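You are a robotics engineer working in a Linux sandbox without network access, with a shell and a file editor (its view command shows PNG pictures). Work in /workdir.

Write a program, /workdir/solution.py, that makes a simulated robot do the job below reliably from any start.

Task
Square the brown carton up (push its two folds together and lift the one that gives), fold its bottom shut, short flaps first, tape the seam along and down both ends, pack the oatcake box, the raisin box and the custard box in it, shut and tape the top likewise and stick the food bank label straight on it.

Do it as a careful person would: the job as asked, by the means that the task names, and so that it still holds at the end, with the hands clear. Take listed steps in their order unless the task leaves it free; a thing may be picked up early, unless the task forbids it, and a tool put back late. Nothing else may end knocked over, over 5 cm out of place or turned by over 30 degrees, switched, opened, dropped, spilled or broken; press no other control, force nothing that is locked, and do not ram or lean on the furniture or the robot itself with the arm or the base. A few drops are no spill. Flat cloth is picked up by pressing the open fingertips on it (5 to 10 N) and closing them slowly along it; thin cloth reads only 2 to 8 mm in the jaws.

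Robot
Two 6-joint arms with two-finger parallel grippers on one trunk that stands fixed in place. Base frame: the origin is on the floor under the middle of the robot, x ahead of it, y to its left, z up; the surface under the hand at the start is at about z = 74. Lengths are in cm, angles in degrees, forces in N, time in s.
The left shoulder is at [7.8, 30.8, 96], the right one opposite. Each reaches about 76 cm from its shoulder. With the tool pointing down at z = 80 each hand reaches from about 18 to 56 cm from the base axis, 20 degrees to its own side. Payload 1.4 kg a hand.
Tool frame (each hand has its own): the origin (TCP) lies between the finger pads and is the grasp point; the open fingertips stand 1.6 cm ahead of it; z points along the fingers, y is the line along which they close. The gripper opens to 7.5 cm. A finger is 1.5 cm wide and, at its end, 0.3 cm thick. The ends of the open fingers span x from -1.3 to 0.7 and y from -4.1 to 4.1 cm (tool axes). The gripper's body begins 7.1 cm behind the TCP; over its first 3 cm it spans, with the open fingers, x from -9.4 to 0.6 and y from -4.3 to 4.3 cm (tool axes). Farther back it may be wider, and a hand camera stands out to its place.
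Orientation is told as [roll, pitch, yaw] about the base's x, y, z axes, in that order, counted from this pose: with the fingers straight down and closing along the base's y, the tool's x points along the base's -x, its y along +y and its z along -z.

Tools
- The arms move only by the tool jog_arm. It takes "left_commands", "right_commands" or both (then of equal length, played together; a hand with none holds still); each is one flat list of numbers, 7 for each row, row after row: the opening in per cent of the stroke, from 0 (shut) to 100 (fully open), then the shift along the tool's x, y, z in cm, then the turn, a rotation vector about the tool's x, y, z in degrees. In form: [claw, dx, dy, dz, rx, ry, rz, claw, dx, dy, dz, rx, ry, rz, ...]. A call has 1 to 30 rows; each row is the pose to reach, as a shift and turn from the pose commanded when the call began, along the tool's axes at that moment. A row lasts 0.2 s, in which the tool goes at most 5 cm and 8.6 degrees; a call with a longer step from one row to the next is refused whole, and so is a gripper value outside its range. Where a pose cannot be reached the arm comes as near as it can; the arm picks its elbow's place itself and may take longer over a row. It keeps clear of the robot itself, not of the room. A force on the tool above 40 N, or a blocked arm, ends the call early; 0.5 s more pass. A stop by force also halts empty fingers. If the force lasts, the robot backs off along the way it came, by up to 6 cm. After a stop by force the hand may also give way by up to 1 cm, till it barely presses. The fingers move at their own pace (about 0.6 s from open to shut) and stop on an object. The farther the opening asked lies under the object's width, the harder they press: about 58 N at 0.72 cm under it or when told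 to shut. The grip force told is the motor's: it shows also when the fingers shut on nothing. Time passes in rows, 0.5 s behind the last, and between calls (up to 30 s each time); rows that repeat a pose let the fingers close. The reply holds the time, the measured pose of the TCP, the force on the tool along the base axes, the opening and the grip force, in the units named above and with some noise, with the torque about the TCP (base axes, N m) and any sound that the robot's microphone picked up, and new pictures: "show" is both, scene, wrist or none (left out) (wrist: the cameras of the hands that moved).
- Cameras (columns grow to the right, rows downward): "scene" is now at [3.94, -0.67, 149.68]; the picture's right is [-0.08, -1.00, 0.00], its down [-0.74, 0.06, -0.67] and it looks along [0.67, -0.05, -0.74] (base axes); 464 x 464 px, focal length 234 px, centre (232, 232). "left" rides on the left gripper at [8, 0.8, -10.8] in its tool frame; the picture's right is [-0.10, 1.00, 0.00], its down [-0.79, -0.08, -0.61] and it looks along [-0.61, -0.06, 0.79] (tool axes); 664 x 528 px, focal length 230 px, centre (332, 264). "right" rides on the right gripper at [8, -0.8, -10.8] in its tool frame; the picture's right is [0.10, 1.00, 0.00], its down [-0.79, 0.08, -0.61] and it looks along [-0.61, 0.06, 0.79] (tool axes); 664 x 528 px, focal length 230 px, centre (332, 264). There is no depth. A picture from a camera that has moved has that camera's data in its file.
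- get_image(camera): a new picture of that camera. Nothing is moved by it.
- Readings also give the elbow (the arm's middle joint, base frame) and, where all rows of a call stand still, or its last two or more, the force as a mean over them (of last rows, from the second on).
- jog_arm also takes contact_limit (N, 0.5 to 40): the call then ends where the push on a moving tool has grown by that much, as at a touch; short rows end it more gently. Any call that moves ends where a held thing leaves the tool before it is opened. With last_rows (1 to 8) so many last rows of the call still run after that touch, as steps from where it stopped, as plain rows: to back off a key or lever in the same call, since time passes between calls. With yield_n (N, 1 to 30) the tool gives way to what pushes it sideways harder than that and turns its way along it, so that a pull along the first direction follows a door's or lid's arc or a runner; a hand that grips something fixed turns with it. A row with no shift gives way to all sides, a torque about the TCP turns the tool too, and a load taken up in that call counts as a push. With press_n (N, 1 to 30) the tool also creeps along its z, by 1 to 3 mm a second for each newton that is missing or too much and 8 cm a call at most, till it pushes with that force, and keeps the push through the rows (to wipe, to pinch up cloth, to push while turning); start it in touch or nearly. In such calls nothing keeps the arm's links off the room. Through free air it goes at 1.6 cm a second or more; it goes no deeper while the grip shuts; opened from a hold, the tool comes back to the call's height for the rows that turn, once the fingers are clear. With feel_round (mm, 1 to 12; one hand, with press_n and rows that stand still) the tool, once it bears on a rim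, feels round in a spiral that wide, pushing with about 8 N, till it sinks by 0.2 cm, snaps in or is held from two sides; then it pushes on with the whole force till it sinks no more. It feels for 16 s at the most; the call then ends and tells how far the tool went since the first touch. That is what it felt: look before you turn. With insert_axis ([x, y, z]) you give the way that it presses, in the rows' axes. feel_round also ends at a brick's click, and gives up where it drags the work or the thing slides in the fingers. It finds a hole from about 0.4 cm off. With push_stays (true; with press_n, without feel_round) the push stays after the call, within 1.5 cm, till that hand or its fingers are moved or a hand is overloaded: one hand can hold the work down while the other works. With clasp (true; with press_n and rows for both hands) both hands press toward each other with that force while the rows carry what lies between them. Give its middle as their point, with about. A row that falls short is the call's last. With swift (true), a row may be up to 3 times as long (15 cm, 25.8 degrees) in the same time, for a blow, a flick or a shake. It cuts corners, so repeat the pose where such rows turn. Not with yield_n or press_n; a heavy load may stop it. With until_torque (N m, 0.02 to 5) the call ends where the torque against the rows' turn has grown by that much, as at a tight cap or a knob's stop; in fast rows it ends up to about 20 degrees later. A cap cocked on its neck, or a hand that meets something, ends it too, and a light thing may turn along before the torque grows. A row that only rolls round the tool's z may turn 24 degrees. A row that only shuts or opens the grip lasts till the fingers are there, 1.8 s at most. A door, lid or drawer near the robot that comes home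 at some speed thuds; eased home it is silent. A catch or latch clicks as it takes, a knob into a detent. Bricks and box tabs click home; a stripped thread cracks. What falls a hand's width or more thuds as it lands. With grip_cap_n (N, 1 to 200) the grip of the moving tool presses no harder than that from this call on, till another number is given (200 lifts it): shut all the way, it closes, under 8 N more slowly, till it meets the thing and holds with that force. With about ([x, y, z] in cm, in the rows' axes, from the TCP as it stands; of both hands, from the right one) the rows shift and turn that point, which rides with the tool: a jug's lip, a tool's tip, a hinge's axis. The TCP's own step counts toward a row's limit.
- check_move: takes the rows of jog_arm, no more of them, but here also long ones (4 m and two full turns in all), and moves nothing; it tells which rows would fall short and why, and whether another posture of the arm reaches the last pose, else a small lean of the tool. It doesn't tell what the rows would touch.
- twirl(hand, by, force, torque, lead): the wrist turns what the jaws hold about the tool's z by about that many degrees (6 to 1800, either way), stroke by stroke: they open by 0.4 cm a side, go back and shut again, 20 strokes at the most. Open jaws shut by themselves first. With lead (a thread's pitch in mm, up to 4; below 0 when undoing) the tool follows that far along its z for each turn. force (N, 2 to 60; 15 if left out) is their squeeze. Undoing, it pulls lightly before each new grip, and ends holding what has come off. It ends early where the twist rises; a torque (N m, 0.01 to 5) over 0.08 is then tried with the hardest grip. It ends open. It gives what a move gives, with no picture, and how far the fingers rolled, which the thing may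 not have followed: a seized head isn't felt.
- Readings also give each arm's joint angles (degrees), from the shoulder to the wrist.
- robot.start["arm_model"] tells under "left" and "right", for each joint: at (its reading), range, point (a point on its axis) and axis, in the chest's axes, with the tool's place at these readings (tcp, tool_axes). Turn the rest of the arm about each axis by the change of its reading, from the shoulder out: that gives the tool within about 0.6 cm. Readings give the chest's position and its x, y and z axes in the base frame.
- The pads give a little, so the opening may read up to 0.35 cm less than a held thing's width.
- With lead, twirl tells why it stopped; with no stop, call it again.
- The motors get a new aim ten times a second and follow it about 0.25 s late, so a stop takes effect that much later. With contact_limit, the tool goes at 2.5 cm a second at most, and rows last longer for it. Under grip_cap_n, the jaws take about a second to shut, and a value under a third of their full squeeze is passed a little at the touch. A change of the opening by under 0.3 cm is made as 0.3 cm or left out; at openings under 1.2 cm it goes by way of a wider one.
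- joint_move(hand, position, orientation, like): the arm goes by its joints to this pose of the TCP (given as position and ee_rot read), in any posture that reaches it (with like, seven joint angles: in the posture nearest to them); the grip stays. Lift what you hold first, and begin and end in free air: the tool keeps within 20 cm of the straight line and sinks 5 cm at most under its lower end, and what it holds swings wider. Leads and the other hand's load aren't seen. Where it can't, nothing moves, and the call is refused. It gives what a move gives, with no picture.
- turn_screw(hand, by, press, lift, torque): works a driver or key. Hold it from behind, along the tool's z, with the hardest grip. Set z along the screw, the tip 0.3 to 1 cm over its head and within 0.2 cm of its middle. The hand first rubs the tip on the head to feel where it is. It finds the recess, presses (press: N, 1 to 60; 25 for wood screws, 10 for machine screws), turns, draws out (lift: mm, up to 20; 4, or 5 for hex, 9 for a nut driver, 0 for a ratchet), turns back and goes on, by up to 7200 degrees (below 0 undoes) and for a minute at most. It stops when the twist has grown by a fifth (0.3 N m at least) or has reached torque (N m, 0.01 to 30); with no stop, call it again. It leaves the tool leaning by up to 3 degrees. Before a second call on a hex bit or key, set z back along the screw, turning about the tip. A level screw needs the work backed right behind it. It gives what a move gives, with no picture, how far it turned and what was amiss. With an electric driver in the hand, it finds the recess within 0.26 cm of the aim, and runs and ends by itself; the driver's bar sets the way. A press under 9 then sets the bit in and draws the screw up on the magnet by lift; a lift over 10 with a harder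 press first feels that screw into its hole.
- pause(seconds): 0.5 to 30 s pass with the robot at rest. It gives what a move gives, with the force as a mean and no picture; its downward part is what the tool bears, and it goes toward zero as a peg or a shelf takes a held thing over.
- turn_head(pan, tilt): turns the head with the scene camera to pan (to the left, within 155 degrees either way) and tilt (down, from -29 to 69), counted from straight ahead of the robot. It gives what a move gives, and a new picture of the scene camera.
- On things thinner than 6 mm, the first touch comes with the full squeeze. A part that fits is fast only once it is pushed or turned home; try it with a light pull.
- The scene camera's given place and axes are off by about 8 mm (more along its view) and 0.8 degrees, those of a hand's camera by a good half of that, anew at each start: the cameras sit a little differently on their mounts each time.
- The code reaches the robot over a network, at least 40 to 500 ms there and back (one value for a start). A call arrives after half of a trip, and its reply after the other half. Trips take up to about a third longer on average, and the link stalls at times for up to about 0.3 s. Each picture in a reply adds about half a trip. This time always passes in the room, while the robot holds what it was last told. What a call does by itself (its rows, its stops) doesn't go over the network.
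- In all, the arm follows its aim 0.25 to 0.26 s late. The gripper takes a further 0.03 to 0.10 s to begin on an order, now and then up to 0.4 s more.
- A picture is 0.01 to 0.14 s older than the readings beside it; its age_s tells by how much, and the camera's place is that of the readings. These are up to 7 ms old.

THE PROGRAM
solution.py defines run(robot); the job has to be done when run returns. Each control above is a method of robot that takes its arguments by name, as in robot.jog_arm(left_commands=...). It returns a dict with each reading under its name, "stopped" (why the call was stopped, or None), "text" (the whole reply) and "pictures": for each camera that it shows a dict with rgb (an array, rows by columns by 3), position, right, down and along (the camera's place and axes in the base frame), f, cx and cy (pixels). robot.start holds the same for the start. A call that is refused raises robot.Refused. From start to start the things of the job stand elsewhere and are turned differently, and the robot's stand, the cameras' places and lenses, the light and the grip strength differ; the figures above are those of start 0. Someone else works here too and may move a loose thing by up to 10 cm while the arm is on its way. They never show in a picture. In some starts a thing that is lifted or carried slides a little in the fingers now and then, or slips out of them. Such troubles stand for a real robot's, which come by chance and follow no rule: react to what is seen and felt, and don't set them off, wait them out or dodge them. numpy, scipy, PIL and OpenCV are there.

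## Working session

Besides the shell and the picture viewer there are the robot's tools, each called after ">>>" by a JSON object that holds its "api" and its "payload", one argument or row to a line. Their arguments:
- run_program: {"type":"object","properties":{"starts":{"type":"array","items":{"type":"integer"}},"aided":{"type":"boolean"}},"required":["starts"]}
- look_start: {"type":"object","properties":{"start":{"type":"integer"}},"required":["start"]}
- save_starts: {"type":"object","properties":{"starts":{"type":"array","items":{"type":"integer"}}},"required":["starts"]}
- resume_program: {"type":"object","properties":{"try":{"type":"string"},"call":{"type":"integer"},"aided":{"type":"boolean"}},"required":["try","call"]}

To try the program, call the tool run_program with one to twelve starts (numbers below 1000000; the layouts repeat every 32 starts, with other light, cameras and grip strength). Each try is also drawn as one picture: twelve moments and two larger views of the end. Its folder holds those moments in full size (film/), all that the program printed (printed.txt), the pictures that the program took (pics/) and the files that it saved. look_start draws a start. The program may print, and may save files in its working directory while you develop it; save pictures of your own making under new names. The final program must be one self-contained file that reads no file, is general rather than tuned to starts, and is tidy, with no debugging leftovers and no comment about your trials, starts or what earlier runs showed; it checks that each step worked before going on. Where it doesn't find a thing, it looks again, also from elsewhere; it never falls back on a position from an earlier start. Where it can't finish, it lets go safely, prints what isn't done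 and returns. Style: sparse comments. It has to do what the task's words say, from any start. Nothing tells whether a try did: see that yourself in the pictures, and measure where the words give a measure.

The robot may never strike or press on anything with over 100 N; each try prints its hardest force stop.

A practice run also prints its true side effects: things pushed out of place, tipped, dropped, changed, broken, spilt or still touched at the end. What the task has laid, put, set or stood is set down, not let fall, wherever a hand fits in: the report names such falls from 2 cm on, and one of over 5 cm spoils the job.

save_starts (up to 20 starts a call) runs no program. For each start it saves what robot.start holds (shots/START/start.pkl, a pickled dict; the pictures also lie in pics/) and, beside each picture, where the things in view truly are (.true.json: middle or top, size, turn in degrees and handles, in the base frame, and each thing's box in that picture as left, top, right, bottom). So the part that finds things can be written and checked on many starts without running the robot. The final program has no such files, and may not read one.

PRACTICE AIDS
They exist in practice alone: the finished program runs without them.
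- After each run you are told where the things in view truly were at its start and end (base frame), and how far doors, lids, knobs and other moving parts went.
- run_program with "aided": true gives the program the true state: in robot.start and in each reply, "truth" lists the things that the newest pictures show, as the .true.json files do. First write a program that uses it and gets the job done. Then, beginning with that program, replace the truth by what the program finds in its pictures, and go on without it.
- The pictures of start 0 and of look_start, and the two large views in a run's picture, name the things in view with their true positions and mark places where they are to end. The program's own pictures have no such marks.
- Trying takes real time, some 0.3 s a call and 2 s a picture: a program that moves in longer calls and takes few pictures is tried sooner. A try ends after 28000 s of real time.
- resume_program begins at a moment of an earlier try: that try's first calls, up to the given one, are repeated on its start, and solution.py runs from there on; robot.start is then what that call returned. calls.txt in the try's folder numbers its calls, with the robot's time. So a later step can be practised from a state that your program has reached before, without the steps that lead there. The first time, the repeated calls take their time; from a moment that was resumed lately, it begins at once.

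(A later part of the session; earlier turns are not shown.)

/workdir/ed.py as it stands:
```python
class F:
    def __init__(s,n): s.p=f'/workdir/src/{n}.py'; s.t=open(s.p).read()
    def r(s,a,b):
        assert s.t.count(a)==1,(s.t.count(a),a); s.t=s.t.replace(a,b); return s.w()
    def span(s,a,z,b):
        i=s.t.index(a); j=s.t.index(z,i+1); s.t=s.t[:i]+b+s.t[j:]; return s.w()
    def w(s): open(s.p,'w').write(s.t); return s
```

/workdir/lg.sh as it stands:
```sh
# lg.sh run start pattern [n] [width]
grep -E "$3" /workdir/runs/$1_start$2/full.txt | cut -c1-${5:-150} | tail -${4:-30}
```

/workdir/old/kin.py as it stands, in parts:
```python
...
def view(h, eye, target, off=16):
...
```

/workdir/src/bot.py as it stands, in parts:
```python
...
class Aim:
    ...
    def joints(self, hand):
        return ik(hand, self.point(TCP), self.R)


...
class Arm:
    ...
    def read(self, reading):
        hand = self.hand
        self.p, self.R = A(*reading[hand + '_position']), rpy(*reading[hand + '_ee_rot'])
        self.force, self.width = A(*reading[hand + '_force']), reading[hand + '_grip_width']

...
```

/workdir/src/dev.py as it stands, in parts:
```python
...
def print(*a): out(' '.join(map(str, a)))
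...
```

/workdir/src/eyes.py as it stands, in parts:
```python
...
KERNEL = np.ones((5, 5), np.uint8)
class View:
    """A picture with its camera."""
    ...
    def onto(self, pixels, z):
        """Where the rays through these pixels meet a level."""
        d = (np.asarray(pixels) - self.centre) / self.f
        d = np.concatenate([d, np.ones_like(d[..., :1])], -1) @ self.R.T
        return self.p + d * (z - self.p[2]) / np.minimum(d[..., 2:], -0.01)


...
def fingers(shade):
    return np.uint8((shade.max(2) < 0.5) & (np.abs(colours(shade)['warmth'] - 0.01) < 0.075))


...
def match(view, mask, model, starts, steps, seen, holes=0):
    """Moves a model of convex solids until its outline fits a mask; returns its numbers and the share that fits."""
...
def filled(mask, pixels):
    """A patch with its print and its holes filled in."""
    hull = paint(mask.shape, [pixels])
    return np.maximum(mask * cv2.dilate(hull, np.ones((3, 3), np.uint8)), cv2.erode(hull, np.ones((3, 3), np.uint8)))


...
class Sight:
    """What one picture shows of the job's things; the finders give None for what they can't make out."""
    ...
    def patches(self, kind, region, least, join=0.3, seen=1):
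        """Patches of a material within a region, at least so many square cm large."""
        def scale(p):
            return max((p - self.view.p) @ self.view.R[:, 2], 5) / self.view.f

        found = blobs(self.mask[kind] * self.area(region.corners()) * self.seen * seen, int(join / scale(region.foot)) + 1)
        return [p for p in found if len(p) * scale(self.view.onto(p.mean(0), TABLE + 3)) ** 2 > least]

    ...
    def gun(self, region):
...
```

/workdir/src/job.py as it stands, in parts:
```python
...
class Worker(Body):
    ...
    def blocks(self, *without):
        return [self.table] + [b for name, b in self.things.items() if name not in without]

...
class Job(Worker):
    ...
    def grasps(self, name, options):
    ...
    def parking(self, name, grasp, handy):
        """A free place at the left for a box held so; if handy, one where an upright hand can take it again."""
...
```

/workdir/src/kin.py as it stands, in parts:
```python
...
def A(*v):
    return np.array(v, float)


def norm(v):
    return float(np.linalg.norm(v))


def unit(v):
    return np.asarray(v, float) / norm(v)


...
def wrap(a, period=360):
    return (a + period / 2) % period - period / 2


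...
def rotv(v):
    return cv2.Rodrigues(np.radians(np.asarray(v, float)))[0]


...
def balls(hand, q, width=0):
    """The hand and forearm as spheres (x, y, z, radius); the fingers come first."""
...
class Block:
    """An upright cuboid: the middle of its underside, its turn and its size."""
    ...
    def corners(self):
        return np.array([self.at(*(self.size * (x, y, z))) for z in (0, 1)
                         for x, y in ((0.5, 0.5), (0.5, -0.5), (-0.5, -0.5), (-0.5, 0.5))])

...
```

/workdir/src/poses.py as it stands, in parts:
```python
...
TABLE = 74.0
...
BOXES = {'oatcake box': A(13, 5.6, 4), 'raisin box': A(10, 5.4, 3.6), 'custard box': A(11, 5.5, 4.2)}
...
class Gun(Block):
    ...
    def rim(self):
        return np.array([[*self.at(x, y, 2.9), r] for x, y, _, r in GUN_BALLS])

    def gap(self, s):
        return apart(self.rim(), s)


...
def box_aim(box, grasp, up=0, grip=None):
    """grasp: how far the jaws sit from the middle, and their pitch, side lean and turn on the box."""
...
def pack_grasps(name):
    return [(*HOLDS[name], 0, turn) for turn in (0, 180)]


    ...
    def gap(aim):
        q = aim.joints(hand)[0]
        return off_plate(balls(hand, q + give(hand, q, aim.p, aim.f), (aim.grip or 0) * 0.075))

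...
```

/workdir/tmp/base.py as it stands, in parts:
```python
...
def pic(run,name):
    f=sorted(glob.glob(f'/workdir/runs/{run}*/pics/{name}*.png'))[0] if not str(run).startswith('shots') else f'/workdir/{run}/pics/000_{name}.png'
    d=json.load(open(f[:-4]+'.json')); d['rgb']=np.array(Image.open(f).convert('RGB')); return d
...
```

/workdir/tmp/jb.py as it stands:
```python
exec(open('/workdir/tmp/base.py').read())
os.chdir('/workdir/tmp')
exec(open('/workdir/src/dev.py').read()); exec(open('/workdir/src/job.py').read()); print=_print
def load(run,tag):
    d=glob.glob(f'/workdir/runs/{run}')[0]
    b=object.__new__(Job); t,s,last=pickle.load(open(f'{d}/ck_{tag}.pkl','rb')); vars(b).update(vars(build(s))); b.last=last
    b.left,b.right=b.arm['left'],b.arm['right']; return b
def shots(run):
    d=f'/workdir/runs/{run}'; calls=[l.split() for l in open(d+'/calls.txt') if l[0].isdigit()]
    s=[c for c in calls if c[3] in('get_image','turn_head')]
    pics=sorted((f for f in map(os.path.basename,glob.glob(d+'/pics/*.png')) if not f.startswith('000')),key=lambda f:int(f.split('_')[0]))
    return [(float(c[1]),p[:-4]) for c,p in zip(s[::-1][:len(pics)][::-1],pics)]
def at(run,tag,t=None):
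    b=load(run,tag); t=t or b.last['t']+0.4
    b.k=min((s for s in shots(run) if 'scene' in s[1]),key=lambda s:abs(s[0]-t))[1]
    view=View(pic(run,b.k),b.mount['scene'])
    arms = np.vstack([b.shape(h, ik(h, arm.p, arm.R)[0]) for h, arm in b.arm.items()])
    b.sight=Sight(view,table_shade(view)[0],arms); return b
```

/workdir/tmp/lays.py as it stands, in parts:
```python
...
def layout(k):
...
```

View /workdir/tmp/m.png

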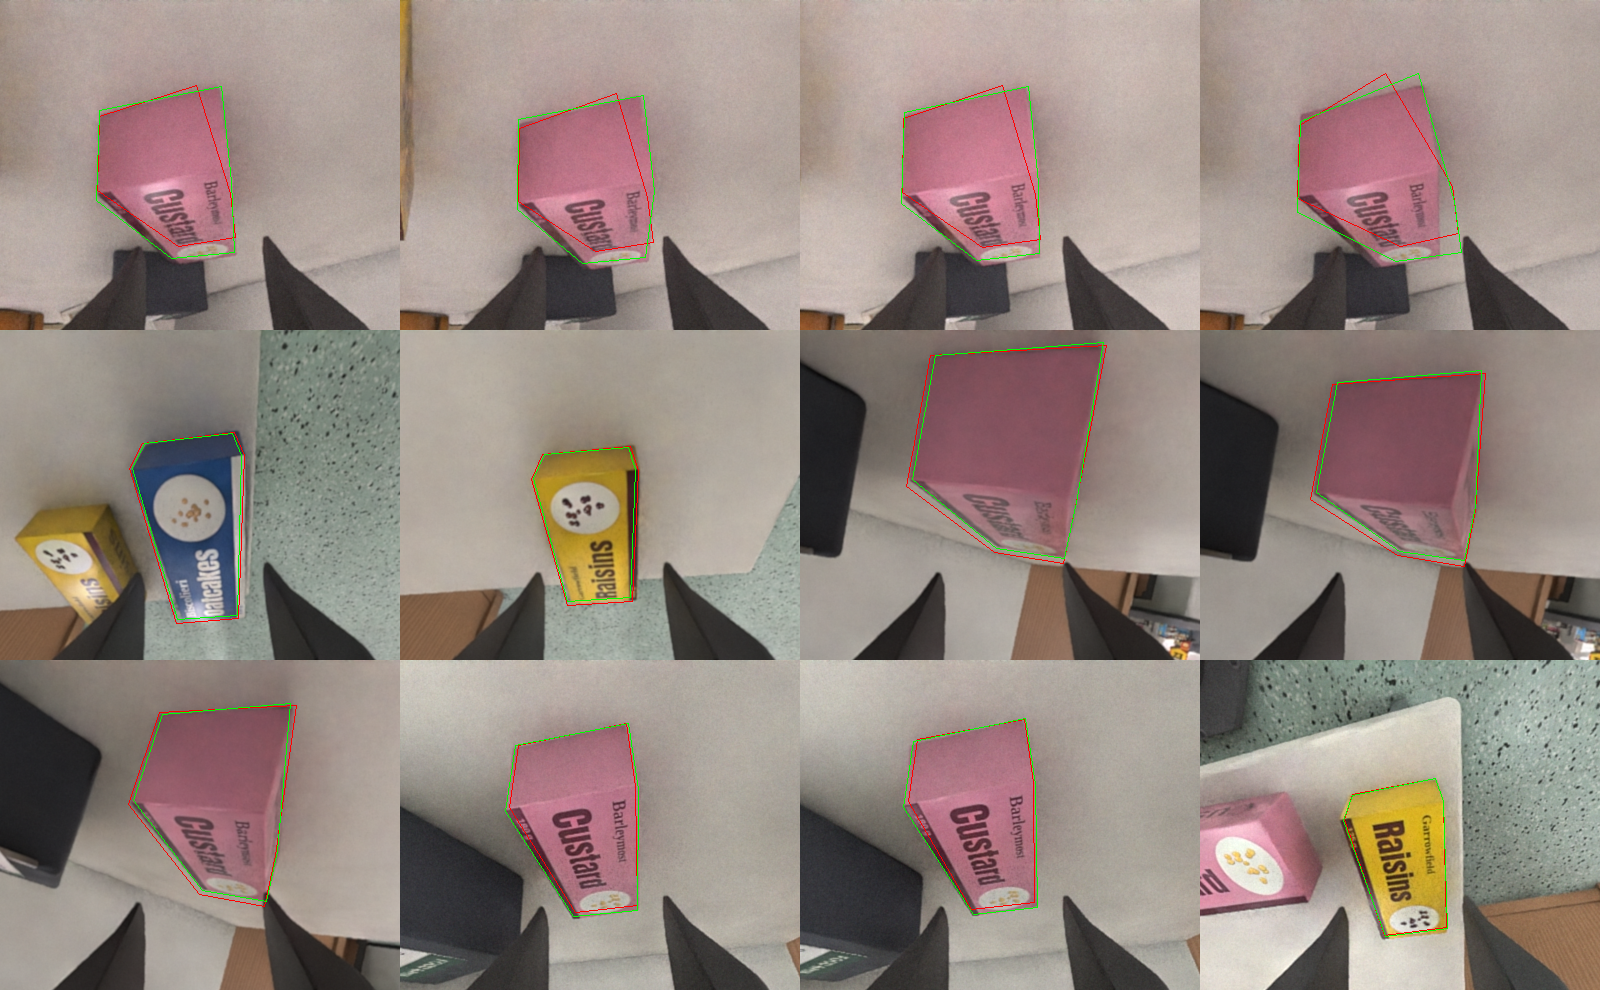

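```bash
cd /workdir && cat pt.py; grep -E '^[0-9]+ +8(5[4-9]|6[0-3])\.' runs/119_start30/calls.txt | cut -c1-200; cat > tmp/t9.py <<'E'
exec(open('/workdir/tmp/jb.py').read())
b=load('119_start30','pack2'); b.things['custard box']=Block((69.1,13.8,74),59,BOXES['custard box'])
options = [(shift, pitch, side, turn) for turn in (0, 180) for shift in (0, 2, -2) for pitch in range(-50, 51, 10) for side in (0, 8, -8, 16, -16, 24, -24)]
G=b.grasps('custard box',options); print(G[:10], b.things['carton'].foot,b.things['carton'].size)
for g in G[:6]:
  for box in (b.things['custard box'],Block((68.3,13.4,74),51,BOXES['custard box'])):
    a=box_aim(box,g,0,100); q,m=a.joints('left'); print(g,q,round(m,1),[round(x.gap(balls('left',q,7.5)),1) for x in b.blocks()], [bool(b.parking('custard box',g,h)) for h in (1,0)])
print(list(b.things))
E
python3 tmp/t9.py; ls runs/119_start30/film
```

```text
import sys,glob,os
# pt.py run start t0 t1 : pictures taken between these times
run,st,t0,t1=sys.argv[1:5]; d=f'/workdir/runs/{run}_start{st}'
calls=[l.split() for l in open(d+'/calls.txt') if l[0].isdigit()]
shots=[c for c in calls if c[3] in('get_image','turn_head')]
pics=sorted((f for f in map(os.path.basename,glob.glob(d+'/pics/*.png')) if not f.startswith('000')),key=lambda f:int(f.split('_')[0]))
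print(' '.join(f'{p[:-4]}@{c[1]}#{c[0]}' for c,p in zip(shots[::-1][:len(pics)][::-1],pics) if float(t0)<=float(c[1])<=float(t1)))
480 854.5 s jog_arm
481 855.5 s jog_arm
482 855.6 s get_image
483 856.8 s jog_arm
484 857.6 s jog_arm
485 858.4 s jog_arm
486 859.3 s jog_arm
487 860.5 s jog_arm
488 862.7 s jog_arm
[(0, -50, -24, 0), (2, -50, -24, 0), (-2, -50, -24, 0)] [43.1 -0.  74. ] [15.8 22.8 18.1]
(0, -50, -24, 0) [ 20.9  74.7  45.5  18.1 128.2  53.6] 4.7 [np.float64(1.2), np.float64(-0.2), np.float64(1.0), np.float64(1.2), np.float64(44.1)] [True, True]
(0, -50, -24, 0) [ 20.4  68.7  58.8   6.5 122.2  46. ] 10.6 [np.float64(1.2), np.float64(-0.1), np.float64(0.8), np.float64(0.2), np.float64(45.5)] [True, True]
(2, -50, -24, 0) [ 18.9  75.9  43.2  18.1 126.8  51.8] 3.9 [np.float64(1.2), np.float64(-0.2), np.float64(2.7), np.float64(2.0), np.float64(45.8)] [True, True]
(2, -50, -24, 0) [ 18.4  70.5  55.1   7.5 120.8  44.5] 8.8 [np.float64(1.2), np.float64(-0.4), np.float64(2.2), np.float64(1.3), np.float64(46.9)] [True, True]
(-2, -50, -24, 0) [ 22.9  73.8  47.1  18.7 129.5  55.5] 5.3 [np.float64(1.2), np.float64(-0.2), np.float64(-0.6), np.float64(0.8), np.float64(42.5)] [True, True]
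(-2, -50, -24, 0) [ 22.4  67.2  61.7   6.  123.6  47.7] 12.2 [np.float64(1.2), np.float64(-0.3), np.float64(0.5), np.float64(-0.3), np.float64(44.1)] [True, True]
['custard box', 'feeder', 'carton', 'gun']
00_0s.png
01_222s.png
02_309s.png
03_519s.png
04_625s.png
05_641s.png
06_659s.png
07_721s.png
08_757s.png
09_831s.png
10_886s.png
11_919s.png
```

```bash
cd /workdir && cat > tmp/t9.py <<'E'
exec(open('/workdir/tmp/lays.py').read())
options = [(shift, pitch, side, turn) for turn in (0, 180) for shift in (0, 2, -2) for pitch in range(-50, 51, 10) for side in (0, 8, -8, 16, -16, 24, -24)]
for k in range(32):
    b=layout(k); n='custard box'; box=b.things[n]
    zone = Block((38, b.verge - 40, TABLE), 0, (46, 80, 5))
    for m in list(BOXES)[:2]: del b.things[m]
    G=b.grasps(n,options)
    if not b.grasps(n,pack_grasps(n)): print(k,box.foot[:2],box.yaw,round(zone.gap(box.rim()),1),G[:5])
E
python3 tmp/t9.py
```

```text
0 [52.3 -1.1] -9.0 -1.0 [(0, -30, 0, 0), (-2, -20, 0, 0), (0, -40, 0, 0), (-2, -30, 0, 0), (2, -30, 0, 0)]
1 [62.3 -0.7] -52.0 -1.0 [(0, -50, 0, 0), (-2, -40, 0, 0), (-2, -50, 0, 0), (2, -50, 0, 0), (0, -50, -8, 0)]
3 [58.7 15.9] 46.0 -1.0 [(0, 10, 0, 180), (0, 20, 0, 180), (2, 10, 0, 180), (0, -30, 0, 0), (0, 30, 0, 180)]
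4 [63.1  7.4] -34.0 -1.0 [(0, -40, 0, 0), (0, -50, 0, 0), (-2, -40, 0, 0), (-2, -50, 0, 0), (2, -50, 0, 0)]
7 [57.1 25.8] -90.0 -1.0 [(0, 10, 0, 180), (-2, 10, 0, 180), (-2, 20, 0, 180), (0, 0, -8, 180), (0, 0, 8, 0)]
9 [52.9  5.4] 50.0 -1.0 [(0, 30, 0, 180), (0, 0, 8, 180), (-2, 30, 0, 180), (0, -10, -8, 0), (0, -10, 8, 180)]
10 [62.6 16.8] 4.0 -1.0 [(0, -30, -8, 0), (0, -30, 0, 0), (-2, -30, -8, 0), (-2, -30, 0, 0), (0, -40, -8, 0)]
14 [58.5  7.7] -23.0 -1.0 [(0, -30, 0, 0), (-2, -20, 0, 0), (0, -40, 0, 0), (-2, -30, 0, 0), (2, -30, 0, 0)]
15 [60.1 26.1] 11.0 -1.0 [(0, -20, 0, 0), (0, -30, 0, 0), (-2, -20, 0, 0), (0, -40, 0, 0), (-2, -30, 0, 0)]
16 [62.5 21.2] -32.0 -1.0 [(0, -30, 0, 0), (0, -40, 0, 0), (-2, -30, 0, 0), (0, -50, 0, 0), (-2, -40, 0, 0)]
17 [53.7 10.7] -9.0 -1.0 [(0, -20, 0, 0), (-2, -10, 0, 0), (0, -30, 0, 0), (-2, -20, 0, 0), (2, -20, 0, 0)]
20 [62.6 20.6] 7.0 -1.0 [(0, -30, 0, 0), (0, -40, 0, 0), (-2, -30, 0, 0), (0, -50, 0, 0), (-2, -40, 0, 0)]
21 [58.7 22.5] 85.0 -1.0 [(0, 0, -8, 0), (0, 0, 8, 180), (0, -10, -8, 0), (0, -10, 8, 180), (0, 10, -8, 0)]
23 [54.3  5.9] 67.0 -1.0 [(0, 0, -8, 0), (0, 0, 8, 180), (0, -10, -8, 0), (0, -10, 8, 180), (0, 10, -8, 0)]
26 [62.2 10.8] -25.0 -1.0 [(0, -40, 0, 0), (-2, -30, 0, 0), (0, -50, 0, 0), (-2, -40, 0, 0), (2, -40, 0, 0)]
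27 [58.1 17.8] 4.0 -1.0 [(0, -20, 0, 0), (0, -30, 0, 0), (-2, -20, 0, 0), (0, -40, 0, 0), (-2, -30, 0, 0)]
30 [68.5 13.4] 50.0 1.9 [(2, 20, 24, 180), (0, -40, -24, 0), (0, -50, -24, 0), (-2, -40, -24, 0), (-2, -50, -24, 0)]
31 [56.3 -2.8] -12.0 -1.0 [(0, -40, 0, 0), (-2, -30, 0, 0), (0, -50, 0, 0), (-2, -40, 0, 0), (2, -40, 0, 0)]
```

```bash
cd /workdir && python3 - <<'E'
from ed import F
F('eyes').span("    def box(self, name, region):","    def gun(self",'''    def box(self, name, region):
        """From close by, the box's size in the picture also tells its distance."""
        def model(x, y, yaw, nearer):
            return [Block((x, y, TABLE) + unit(ray) * nearer, yaw, BOXES[name] - A(1, 1, 0) * (0.2 if close else 0.5)).corners()]

        for pixels in self.patches(name, region, 10, 2)[:2]:
            middle = self.view.onto(pixels.mean(0), TABLE + 2.5)
            ray = self.view.p - middle
            close = norm(ray) < 25
            starts = [(*(middle - unit(ray) * back)[:2], yaw, 0) for yaw in range(0, 180, 15) for back in (0, 2.5, 5)[:1 + 2 * close]]
            numbers, fit = match(self.view, filled(self.mask[name], pixels), model, starts, (0.6, 0.6, 8, close), self.seen)
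            if fit > 0.7:
                return Block((*model(*numbers)[0].mean(0)[:2], TABLE), wrap(numbers[2], 180), BOXES[name])
        return None

''')
F('poses').r("tcp = W @ A(shift, 0, box.size[2]","tcp = W @ A(shift, -side / 60, box.size[2]")
F('job').r("zone = Block((38, self.verge - 40, TABLE), 0, (46, 80, 5))","zone = Block((50, self.verge - 40, TABLE), 0, (70, 80, 5))")
E
cat > tmp/t8.py <<'E'
exec(open('/workdir/tmp/jb.py').read())
import re as RE
from multiprocessing import Pool
def events(run):
    S=[s for s in shots(run) if 'left' in s[1]]
    for l in open(f'/workdir/runs/{run}/full.txt'):
        m=RE.match(r'\[unmoved t(\d+)\] (oat|rai|cus)\[(.*?)\] y(-?\d+)',l)
        if m:
            k=min(S,key=lambda s:abs(s[0]-int(m[1])))
            if abs(k[0]-int(m[1]))<1.5: yield k[1],next(n for n in BOXES if n[:3]==m[2]),A(*eval(m[3])),int(m[4])
def one(run):
  b=load(run,'begin'); R=[]
  for k,name,c,yaw in events(run):
    v=View(pic(run+'/../'+run,k),b.mount['left']); s=Sight(v,b.white['left'])
    s.seen=1-cv2.dilate(cv2.medianBlur(fingers(s.shade),15),KERNEL)*np.uint8(np.arange(528)[:,None]>225)
    r=s.box(name,Block((*c[:2],74),0,(24,24,4)))
    if r is None: print(run,k,None); continue
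    e=A(*(rotv(Z*yaw).T@(r.foot-c))[:2],wrap(r.yaw-yaw,180)); R.append(e)
    if abs(e[2])>4.5 or norm(e[:2])>1: print(run,k,name,round(v.p[2]-74,1),e)
  return R
R=np.array(sum(Pool(2).map(one,[os.path.basename(r) for r in glob.glob('/workdir/runs/119_*')+glob.glob('/workdir/runs/108_*')]),[]))
print(len(R),R.std(0).round(2).tolist())
E
time python3 tmp/t8.py
```

```text
119_start30 522_left custard box 6.7 [  0.2  -0.6 -11.1]
119_start17 026_left oatcake box 17.6 [ 1.5  0.4 -2. ]
119_start17 043_left raisin box 17.5 [ 1.4  0.3 -2. ]
119_start26 047_left raisin box 14.3 [-1.  -0.1 -4. ]
119_start26 551_left oatcake box 16.4 [-0.5  0.1 -4.6]
119_start1 009_left oatcake box 17.1 [-1.   0.7 -2. ]
108_start26 049_left raisin box 14.0 [-1.  -0.1 -3. ]
108_start25 046_left raisin box 17.6 [-0.8  1.2  1.5]
108_start25 397_left oatcake box 16.3 [-1.5  0.4  1. ]
108_start25 446_left custard box 18.2 [-1.1 -0.1  3.5]
108_start25 452_left custard box 18.0 [-1.1 -0.1  3.5]
108_start25 458_left custard box 18.3 [-1.1 -0.   3.5]
108_start17 026_left oatcake box 17.5 [ 1.4  0.4 -2. ]
108_start17 043_left raisin box 17.2 [ 1.2  0.2 -3. ]
108_start2 028_left oatcake box 17.2 [ 1.1 -0.4  5. ]
108_start2 043_left raisin box 17.1 [-0.3 -0.1  5.5]
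119_start20 393_left oatcake box 16.3 [-0.9  0.5  2. ]
119_start9 008_left raisin box 17.3 [0.3 0.  5. ]
119_start9 028_left oatcake box 17.5 [ 0.1 -0.2  5. ]
119_start9 050_left oatcake box 17.5 [ 0.1 -0.2  5. ]
119_start9 460_left raisin box 15.6 [0.2 0.2 5. ]
119_start9 484_left custard box 17.5 [0.4 0.  4.5]
119_start2 025_left oatcake box 17.2 [ 1.2 -0.5  4.5]
119_start2 040_left raisin box 16.8 [-0.3 -0.1  5. ]
119_start2 387_left oatcake box 15.6 [0.5 0.3 5. ]
119_start25 046_left raisin box 17.7 [-0.9  1.3  1.5]
119_start25 461_left oatcake box 16.5 [-1.6  0.3  1. ]
119_start25 487_left raisin box 15.9 [ 0.8 -0.3  5. ]
119_start25 509_left custard box 18.3 [ 0.1 -1.   2.5]
119_start4 008_left oatcake box 17.0 [0.7 1.  2. ]
119_start4 052_left custard box 10.0 [ 0.1  0.3 11.5]
108_start31 028_left oatcake box 16.6 [1.9 0.1 3. ]
108_start31 048_left custard box 10.8 [-0.2  1.6  1. ]
108_start18 045_left oatcake box 18.0 [ 1.4  1.1 -0.5]
108_start1 009_left oatcake box 17.3 [-1.5  0.5  0.5]
108_start1 017_left oatcake box 17.6 [-1.   0.6 -2. ]
116 [0.63, 0.42, 3.08]
real	0m6.990s
user	0m12.707s
sys	0m0.763s
```

```bash
cd /workdir && ./lg.sh 119 29 '.' 2000 150 | awk '/== square/,0' | grep -v survey | head -75
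```

```text
== square 213.8
[carton t214] [45.4 -3.2] -3.00 h15.8 a87 fit0.99 
[unmoved t221] carton [0.3 1.3] 0.40 0.99 Re[-0.1 -0. -0.1] lw=82
  ! t227 stopped in row 7 (right hand): the held thing left the tool; the commanded pose is now the measured one
[pinched t230] 0.36 Re[0.3 -0.1 0.4] bbf=-11 ftf=6 lw=83
[stood t236] Re[0.1 -0.3 -0.2] bbf=-3 lw=83
[carried t238] Re[0.2 -0.2 -1.3] bbf=-3 lw=83
[carton t249] [39. -0.3] -1.10 h25.2 a-1 fit0.98 lw=83
== upend 249.0
[carton t249] [38.9 -0.2] -1.60 h25.2 a-2 fit0.98 lw=83
[unmoved t256] carton [0. 0.2] 1.60 0.99 Le[-0. -0.1 -0. ] Re[0.2 0. -0. ] lw=83
[crs t260] 14 -0.63 4 0 [0. 0.] bro[31.2, 0.1, 86.7] y-88 t90 Le[-0. -0.7 0. ] Re[0.3 0.6 0.1] lbf=14 lw=85 rbf=14
[crs t261] 24 0.14 2.90 0 [0.3 0.4] bro[31.2, 0.0, 86.6] y-88 t90 Le[-0.1 0.1 0.2] Re[0.2 -0.  0.3] lbf=16 lw=85 rbf=16
[crs t263] 34 0.48 3.10 0 [0.5 0.7] bro[31.0, -0.2, 86.6] y-87 t90 Le[-0.2 0.9 -0.3] Re[0. -0.4 0.1] lbf=19 lw=84 rbf=23
[crs t264] 34 0.38 4.00 0 [-0.4 0.4] bro[31.0, -0.2, 86.6] y-87 t90 Le[-0.2 0.9 -0.4] Re[-0. -0.4 -0. ] lbf=20 lw=84 rbf=24
[crs t265] 46 0.83 4.70 0 [-1.4 0.1] bro[31.0, -0.2, 86.6] y-87 t90 Le[-0.  1.1 -0.1] Re[-0.3 -1.6 -0.3] lbf=30 lw=84 rbf=26
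[crs t266] 46 0.62 6.10 0 [-2. -1.3] bro[31.0, -0.2, 86.6] y-87 t90 Le[-0.  0.8 -0.2] Re[-0.3 -1.5 -0.4] lbf=34 lw=84 rbf=27
[crs t267] 46 0.48 7.00 0 [-2. -2.] bro[31.0, -0.2, 86.6] y-87 t90 Le[-0.  0.7 -0.3] Re[-0.2 -1.4 -0.4] lbf=36 lw=84 rbf=30
[crs t268] 46 0.48 7.00 0 [-2. -2.] bro[31.0, -0.2, 86.6] y-87 t90 Le[-0.  0.7 -0.3] Re[-0.2 -1.4 -0.4] lbf=36 lw=84 rbf=30
[crs t269] 46 0.48 7.00 0 [-2. -2.] bro[31.0, -0.2, 86.6] y-87 t90 Le[-0.  0.7 -0.3] Re[-0.2 -1.4 -0.4] lbf=36 lw=84 rbf=30
[crs t270] 60 0.35 7.00 0 [-2. -2.] bro[31.3, -0.3, 86.6] y-87 t90 Le[0.2 0.9 -0.2] Re[-0. -1.4 -0.3] bbf=-3 btf=2 fbf=-3 lbf=52 lw=85 rbf=52
[crs t272] 75 0.56 7.00 0 [-2. -2.] bro[31.5, -0.7, 86.6] y-87 t90 Le[0.6 0.9 0.2] Re[0.2 -1.7 0.3] bbf=-3 btf=4 fbf=-2 lbf=66 lw=86 rbf=68
[crs t273] 75 0.56 7.00 0 [-2. -2.] bro[31.5, -0.7, 86.6] y-87 t90 Le[0.6 0.9 0.1] Re[0.2 -1.7 0.3] bbf=-3 btf=4 fbf=-2 lbf=66 lw=86 rbf=68
[crs t274] 75 0.56 7.00 0 [-2. -2.] bro[31.5, -0.7, 86.6] y-87 t90 Le[0.6 0.9 0.1] Re[0.2 -1.7 0.3] bbf=-3 btf=4 fbf=-2 lbf=66 lw=86 rbf=68
[crs t275] 75 0.56 7.00 0 [-2. -2.] bro[31.5, -0.7, 86.6] y-87 t90 Le[0.6 0.9 0.1] Re[0.2 -1.7 0.3] bbf=-3 btf=4 fbf=-2 lbf=66 lw=86 rbf=68
[crs t276] 75 0.56 7.00 0 [-2. -2.] bro[31.5, -0.7, 86.6] y-87 t90 Le[0.6 0.9 0.1] Re[0.2 -1.7 0.3] bbf=-3 btf=4 fbf=-2 lbf=66 lw=86 rbf=68
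[crs t277] 92 1.41 7.00 0 [-2. -2.] bro[31.7, -0.8, 86.6] y-87 t90 Le[0.7 1. 1.3] Re[0.3 -2.  1.6] bbf=-3 btf=5 fbf=-3 lbf=75 lw=87 rbf=73
[crs t278] 92 1.40 7.00 0 [-2. -1.7] bro[31.7, -0.8, 86.6] y-87 t90 Le[0.7 1. 1.3] Re[0.3 -2.1 1.6] bbf=-3 btf=5 fbf=-3 lbf=75 lw=87 rbf=74
[crs t279] 92 1.39 7.00 0 [-2. -1.4] bro[31.7, -0.8, 86.6] y-87 t90 Le[0.7 1. 1.3] Re[0.3 -2.1 1.6] bbf=-3 btf=5 fbf=-3 lbf=75 lw=87 rbf=74
[crs t280] 92 1.39 7.00 0 [-2. -1.1] bro[31.7, -0.8, 86.6] y-87 t90 Le[0.7 1. 1.3] Re[0.3 -2.1 1.6] bbf=-3 btf=5 fbf=-3 lbf=75 lw=87 rbf=74
[crs t281] 92 1.36 7.00 0 [-2. -0.8] bro[31.7, -0.8, 86.6] y-87 t90 Le[0.7 1. 1.3] Re[0.3 -2.  1.5] bbf=-3 btf=5 fbf=-3 lbf=75 lw=87 rbf=74
[crs t282] 110 -0.21 4 0 [0. 0.] bro[31.5, -1.0, 86.6] y-87 t90 Le[0.2 0.4 -0. ] Re[0.4 -0.7 -0. ] btf=4 lbf=123 lw=87 rbf=129
[crs t284] 130 -0.52 3.60 0 [0.3 0.2] bro[31.3, -0.6, 86.6] y-88 t90 Le[-0.4 0.1 -0.3] Re[-0.2 -0.5 -0.5] btf=2 lbf=144 lw=86 rbf=150
[crs t285] 147 0.15 2.70 0 [0.4 0.1] bro[31.3, -0.5, 86.6] y-88 t90 Le[-0.4 -0.3 0.2] Re[-0.3 -0. -0.1] btf=2 lbf=157 lw=86 rbf=160
[crs t286] 159 1.09 3.00 0 [0.6 -0.1] bro[31.3, -0.5, 86.6] y-88 t90 Le[-0.4 -1.3 0.8] Re[-0.4 0.7 0.4] btf=2 lbf=157 lw=86 rbf=163
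[crs t288] 159 0.94 4.90 0 [1.2 -0.2] bro[31.3, -0.5, 86.6] y-88 t90 Le[-0.5 -1.1 0.7] Re[-0.4 0.6 0.3] lbf=157 lw=86 rbf=163
[crs t289] 159 0.86 6.60 0 [1.7 -0.2] bro[31.3, -0.5, 86.6] y-88 t90 Le[-0.5 -1.  0.7] Re[-0.4 0.5 0.3] lbf=157 lw=86 rbf=163
[crs t290] 159 0.84 7.00 0 [2.2 -0.2] bro[31.3, -0.5, 86.6] y-88 t90 Le[-0.6 -1.  0.7] Re[-0.4 0.4 0.3] lbf=157 lw=86 rbf=164
[crs t291] 159 0.83 7.00 0 [2.8 -0.2] bro[31.3, -0.5, 86.6] y-88 t90 Le[-0.6 -1.  0.6] Re[-0.4 0.4 0.3] lbf=157 lw=86 rbf=164
[short t300] Le[0.1 0.2 -0.2] Re[-0. -0. -0.3] lbf=106 lw=87 rbf=106
[carton t305] [39.4 -0.9] -0.70 h25.2 a-1 fit0.99 lw=87 rbf=106
== short1 305.0
[carton t305] [39.4 -0.8] -0.70 h25.2 a-1 fit0.99 lw=87 rbf=106
[flaps t305] 0 0 lw=87 rbf=106
[carton t305] [39.4 -0.8] -0.70 h25.2 a-1 fit0.99 lw=87 rbf=106
[unmoved t315] carton [0.2 -0.1] 0.00 0.99 Le[-0. -0. -0.] Re[0.5 0.4 0.5] lbf=106 lw=87 rbf=106
[crease t324] 12 -0.63 5.50 0 [0.] bro[32.8, 2.3, 86.6] y-104 t89 Le[0.2 0.1 -0. ] Re[-0.5 -0.1 -0. ] bbf=8 lbf=96 lw=87 rbf=99
[crease t325] 18 0.05 4.40 0.30 [0.2] bro[32.8, 2.3, 86.6] y-104 t89 Le[0.1 0.1 -0.1] Re[0.1 -0.1 0.1] bbf=8 lbf=96 lw=87 rbf=99
[crease t326] 24 0.57 4.50 0.50 [0.2] bro[32.8, 2.3, 86.6] y-104 t89 Le[0.1 0.1 -0.1] Re[0.6 -0.1 0.2] bbf=8 lbf=96 lw=87 rbf=99
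[crease t327] 24 0.46 5.50 0.70 [0.2] bro[32.7, 2.3, 86.6] y-104 t89 Le[0.1 0.1 -0.1] Re[0.5 -0.1 0.1] bbf=9 lbf=96 lw=87 rbf=99
[crease t328] 24 0.39 6.30 0.80 [0.] bro[32.6, 2.4, 86.6] y-104 t89 Le[-0.  0.2 -0.3] Re[0.4 -0.1 0.1] bbf=10 ftf=3 lbf=96 lw=87 rbf=99
[crease t329] 30 0.76 7.00 0.80 [-0.1] bro[32.5, 2.4, 86.6] y-104 t90 Le[-0.1 0.2 -0.3] Re[0.7 -0.1 0.2] bbf=12 ftf=4 lbf=96 lw=87 rbf=99
[crease t330] 30 0.57 8.40 0.60 [-0.4] bro[32.4, 2.3, 86.6] y-104 t90 Le[-0.1 0.3 -0.3] Re[0.5 -0.1 0.1] bbf=13 ftf=4 lbf=96 lw=87 rbf=99
[crease t331] 30 0.51 9.40 0.40 [-0.6] bro[32.4, 2.3, 86.6] y-104 t90 Le[-0.1 0.3 -0.3] Re[0.4 -0.1 0.1] bbf=14 ftf=4 lbf=96 lw=87 rbf=99
[crease t332] 30 0.35 10.30 0.30 [-0.8] bro[32.4, 2.3, 86.6] y-104 t90 Le[-0.1 0.4 -0.4] Re[0.2 -0.1 0.1] bbf=15 ftf=4 lbf=96 lw=87 rbf=99
[crease t333] 36 0.49 10.90 0.00 [-0.9] bro[32.4, 2.3, 86.6] y-105 t90 Le[-0.1 0.4 -0.4] Re[0.3 -0.1 0.2] bbf=21 ftf=5 lbf=96 lw=87 rbf=99
[crease t334] 36 -0.01 11.80 -0.20 [-1.] bro[32.4, 2.3, 86.6] y-105 t90 Le[-0.1 0.4 -0.4] Re[-0.1 -0.1 -0. ] bbf=28 ftf=5 lbf=96 lw=87 rbf=99
[crease t336] 43 -0.82 11.80 -0.40 [-1.] bro[32.5, 2.2, 86.6] y-105 t90 Le[-0.1 0.4 -0.4] Re[-0.7 0. -0.6] bbf=52 ftf=5 lbf=96 lw=87 rbf=99
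[crease t337] 50 -1.52 10.30 -0.60 [-1.] bro[32.7, 2.1, 86.6] y-106 t90 Le[0.1 0.4 -0.3] Re[-1.3 -0.3 -0.8] bbf=69 btf=2 ftf=3 lbf=96 lw=87 rbf=99
[crease t338] 58 -4.14 7.60 -0.50 [-0.5] bro[33.7, 1.5, 86.6] y-104 t90 Le[0.9 0.2 0.4] Re[-3.7 -0.5 -2. ] bbf=86 btf=2 lbf=95 lw=87 rbf=99
fold_long: a flap does not follow the finger
[carton t349] [41. -1.1] -14.20 h25.2 a-14 fit1.00 rbf=99
[flaps t349] 0 53 rbf=99
[carton t349] [41. -1.1] -14.20 h25.2 a-14 fit1.00 rbf=99
[unmoved t357] carton [0. 0.] 0.00 1.00 Le[0.1 -0.1 0.4] Re[-0.2 0.  0. ] bbf=47 btf=2 lbf=95 lw=87 rbf=99
[clasp t364] -0.41 Le[0. -0.2 -0. ] Re[0.  0. -0.1] bbf=47 btf=2 lbf=95 lw=87 rbf=99
[swung t367] Le[0.4 0. -0.1] Re[-0.3 0. -0.2] bbf=47 lbf=95 lw=87 rbf=99
[carton t374] [38.9 -0.8] 1.90 h25.2 a2 fit0.99 lw=87 rbf=99
[unmoved t381] carton [0. -0.2] 0.00 0.99 Le[-0.  0.1 -0.2] Re[0.3 0.3 -0. ] bbf=47 lbf=95 lw=87 rbf=99
[crease t391] 12 -1.24 5.50 0 [0.] bro[31.3, -0.9, 86.6] y-89 t90 Le[0.2 0.6 -0.1] Re[-1. -0.1 0.3] btf=2 fbf=12 lbf=95 lw=87 rbf=99
[crease t392] 18 -0.18 3.30 -2.00 [0.2] bro[32.2, -0.7, 86.6] y-90 t90 Le[-0.  0.6 -0.6] Re[0. -0.1 0.4] btf=7 fbf=8 ftf=-2 lbf=95 lw=88 rbf=99
[crease t393] 24 0.34 2.90 -1.90 [-0.7] bro[32.5, -0.6, 86.6] y-90 t90 Le[-0.2 0.5 -0.4] Re[0.3 -0.1 0.4] btf=9 fbf=7 ftf=-2 lbf=95 lw=88 rbf=99
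[crease t394] 30 0.57 3.60 -1.30 [-1.5] bro[32.8, -0.4, 86.6] y-91 t90 Le[-0.4 0.2 -0.2] Re[0.4 0.1 0.4] btf=9 fbf=9 ftf=-2 lbf=95 lw=88 rbf=99
[crease t395] 30 0.43 4.60 -0.40 [-2.] bro[32.9, -0.4, 86.6] y-91 t90 Le[-0.3 0.2 -0.3] Re[0.4 0.1 0.4] btf=10 fbf=10 ftf=-2 lbf=95 lw=88 rbf=99
[crease t396] 36 0.51 5.30 0.40 [-2.] bro[33.0, -0.3, 86.6] y-91 t90 Le[-0.4 0.2 -0.2] Re[0.4 0.1 0.3] btf=10 fbf=13 ftf=-2 lbf=95 lw=88 rbf=99
```

```bash
cd /workdir && ./lg.sh 119 29 '.' 2000 150 | awk '/crease t396/,0' | grep -v survey | head -24; python3 pt.py 119 29 310 470;  grep -E '^[0-9]+ +3(1[0-9]|2[0-5]|8[0-9]|9[01])\.' runs/119_start29/calls.txt | tr '\n' ';'; ls runs/119_start29/film
```

```text
[crease t396] 36 0.51 5.30 0.40 [-2.] bro[33.0, -0.3, 86.6] y-91 t90 Le[-0.4 0.2 -0.2] Re[0.4 0.1 0.3] btf=10 fbf=13 ftf=-2 lbf=95 lw=88 rbf=99
[crease t398] 36 0.39 6.30 1.20 [-2.] bro[33.0, -0.3, 86.6] y-91 t90 Le[-0.5 0.3 -0.6] Re[0.4 0.2 0.4] btf=10 fbf=13 ftf=-2 lbf=95 lw=88 rbf=99
[crease t399] 43 0.17 7.00 2.00 [-2.] bro[33.4, 0.0, 86.7] y-93 t90 Le[-1.1 0.3 -1.4] Re[0.4 0.2 0.3] btf=11 fbf=11 ftf=-2 lbf=95 lw=88 rbf=99
[crease t400] 50 -0.26 7.30 2.90 [-2.] bro[33.6, 0.2, 86.6] y-94 t90 Le[-1.8 0.4 -2.2] Re[0.5 0.3 0.2] btf=10 fbf=6 ftf=-2 lbf=95 lw=88 rbf=99
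[crease t401] 58 -0.68 6.80 3.90 [-2.] bro[33.8, 0.3, 86.6] y-95 t90 Le[-2.1 0.8 -2.4] Re[0.5 0.4 0.2] btf=10 fbf=2 lbf=95 lw=88 rbf=99
[crease t402] 66 -0.40 5.60 5.00 [-2.] bro[34.0, 0.3, 86.6] y-95 t90 Le[-2.2 0.8 -1.7] Re[0.7 0.4 0.3] bbf=91 btf=11 fbf=2 ftf=-3 lbf=95 lw=88 rbf=99
[crease t403] 74 -0.18 4.80 5.00 [-2.] bro[34.4, 0.3, 86.6] y-95 t91 Le[-2.1 0.7 -1.1] Re[1. 0.3 0.3] bbf=91 btf=14 ftf=-5 lbf=95 lw=88 rbf=99
[crease t404] 82 -0.02 4.50 5.00 [-2.] bro[34.9, 0.2, 86.6] y-96 t91 Le[-1.9 0.7 -0.5] Re[1.3 0.3 0.3] bbf=91 btf=17 ftf=-8 lbf=95 lw=88 rbf=99
[crease t405] 90 0.22 4.50 5.00 [-2.] bro[35.2, 0.2, 86.5] y-96 t91 Le[-1.6 0.6 0.2] Re[1.5 0.2 0.2] bbf=91 btf=19 ftf=-10 lbf=96 lw=89 rbf=100
[short t418] Le[-0.1 0. -0.1] Re[0. -0.1 -0.3] bbf=54 btf=8 fbf=2 lbf=96 lw=89 rbf=99
[carton t423] [44.8 3.1] -19.90 h25.2 a-20 fit0.99 
[flaps t423] 0 53 
[carton t423] [44.8 3.1] -20.20 h25.2 a-20 fit0.99 
[unmoved t431] carton [0.1 0. ] -0.40 0.99 Le[0.1 -0.  0.1] Re[-0.2 0.1 -0. ] bbf=54 btf=8 lbf=96 lw=87 rbf=99
[clasp t435] -0.45 Le[-0.3 -0. -0.4] Re[0.  0.2 -0.1] bbf=54 btf=8 lbf=96 lw=87 rbf=99
[swung t440] Le[-0.2 -0. -0.1] Re[0.2 -0.1 -0.2] bbf=54 lbf=96 lw=87 rbf=99
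[carton t447] [40.3 -0.8] 5.60 h25.2 a6 fit0.99 lw=87 rbf=99
[unmoved t454] carton [0. -0.1] -0.40 0.99 Le[0. -0.3 0.6] Re[0.6 0.5 0.3] bbf=54 btf=8 lbf=96 lw=87 rbf=99
[crease t463] 12 -0.96 5.50 0 [0.] bro[33.0, -1.5, 86.6] y-84 t90 Le[0.4 0.3 -0. ] Re[-0.5 -0.1 0.3] btf=11 fbf=11 ftf=-2 lbf=96 lw=87 rbf=99
[crease t464] 18 -0.25 3.80 -1.10 [0.3] bro[33.7, -1.1, 86.6] y-85 t91 Le[0.2 0.3 -0.3] Re[0. -0.1 0.2] btf=13 fbf=8 ftf=-2 lbf=96 lw=87 rbf=99
[crease t466] 24 0.18 3.30 -1.10 [-0.] bro[34.0, -1.0, 86.6] y-86 t91 Le[-0.1 0.3 -0.4] Re[0.4 -0.  0.2] btf=15 fbf=8 ftf=-2 lbf=96 lw=88 rbf=99
[crease t467] 30 0.55 3.60 -0.30 [-0.8] bro[34.3, -0.9, 86.6] y-86 t91 Le[-0.3 0.2 -0.4] Re[0.6 -0.1 0.2] btf=16 fbf=8 ftf=-2 lbf=96 lw=88 rbf=99
[crease t468] 30 0.37 4.60 0.80 [-1.8] bro[34.3, -0.8, 86.6] y-86 t91 Le[-0.2 0.1 -0.3] Re[0.5 0.1 0.3] btf=16 fbf=9 ftf=-2 lbf=96 lw=88 rbf=99
[crease t469] 36 0.52 5.30 1.80 [-2.] bro[34.4, -0.8, 86.6] y-87 t91 Le[-0.5 0.1 -0.3] Re[0.4 0.1 0.2] btf=16 fbf=12 ftf=-2 lbf=96 lw=88 rbf=99
175_scene@315.6#150 200_scene@349.6#174 201_scene@351.4#175 203_scene@357.1#177 212_scene@374.6#186 214_scene@381.5#188 242_scene@423.6#214 243_scene@425.4#215 245_scene@430.9#217 252_scene@447.3#224 254_scene@453.9#226
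149 315.3 s jog_arm;150 315.6 s get_image;151 316.9 s jog_arm;152 318.0 s jog_arm;153 319.1 s jog_arm;154 320.1 s jog_arm;155 321.3 s jog_arm;156 322.4 s jog_arm;157 323.8 s jog_arm;158 324.9 s jog_arm;187 381.1 s jog_arm;188 381.5 s get_image;189 382.7 s jog_arm;190 383.8 s jog_arm;191 384.8 s jog_arm;192 385.9 s jog_arm;193 387.2 s jog_arm;194 389.6 s jog_arm;195 391.1 s jog_arm;00_0s.png
01_306s.png
02_531s.png
03_727s.png
04_845s.png
05_924s.png
06_988s.png
07_1058s.png
08_1113s.png
09_1153s.png
10_1219s.png
11_1266s.png
```

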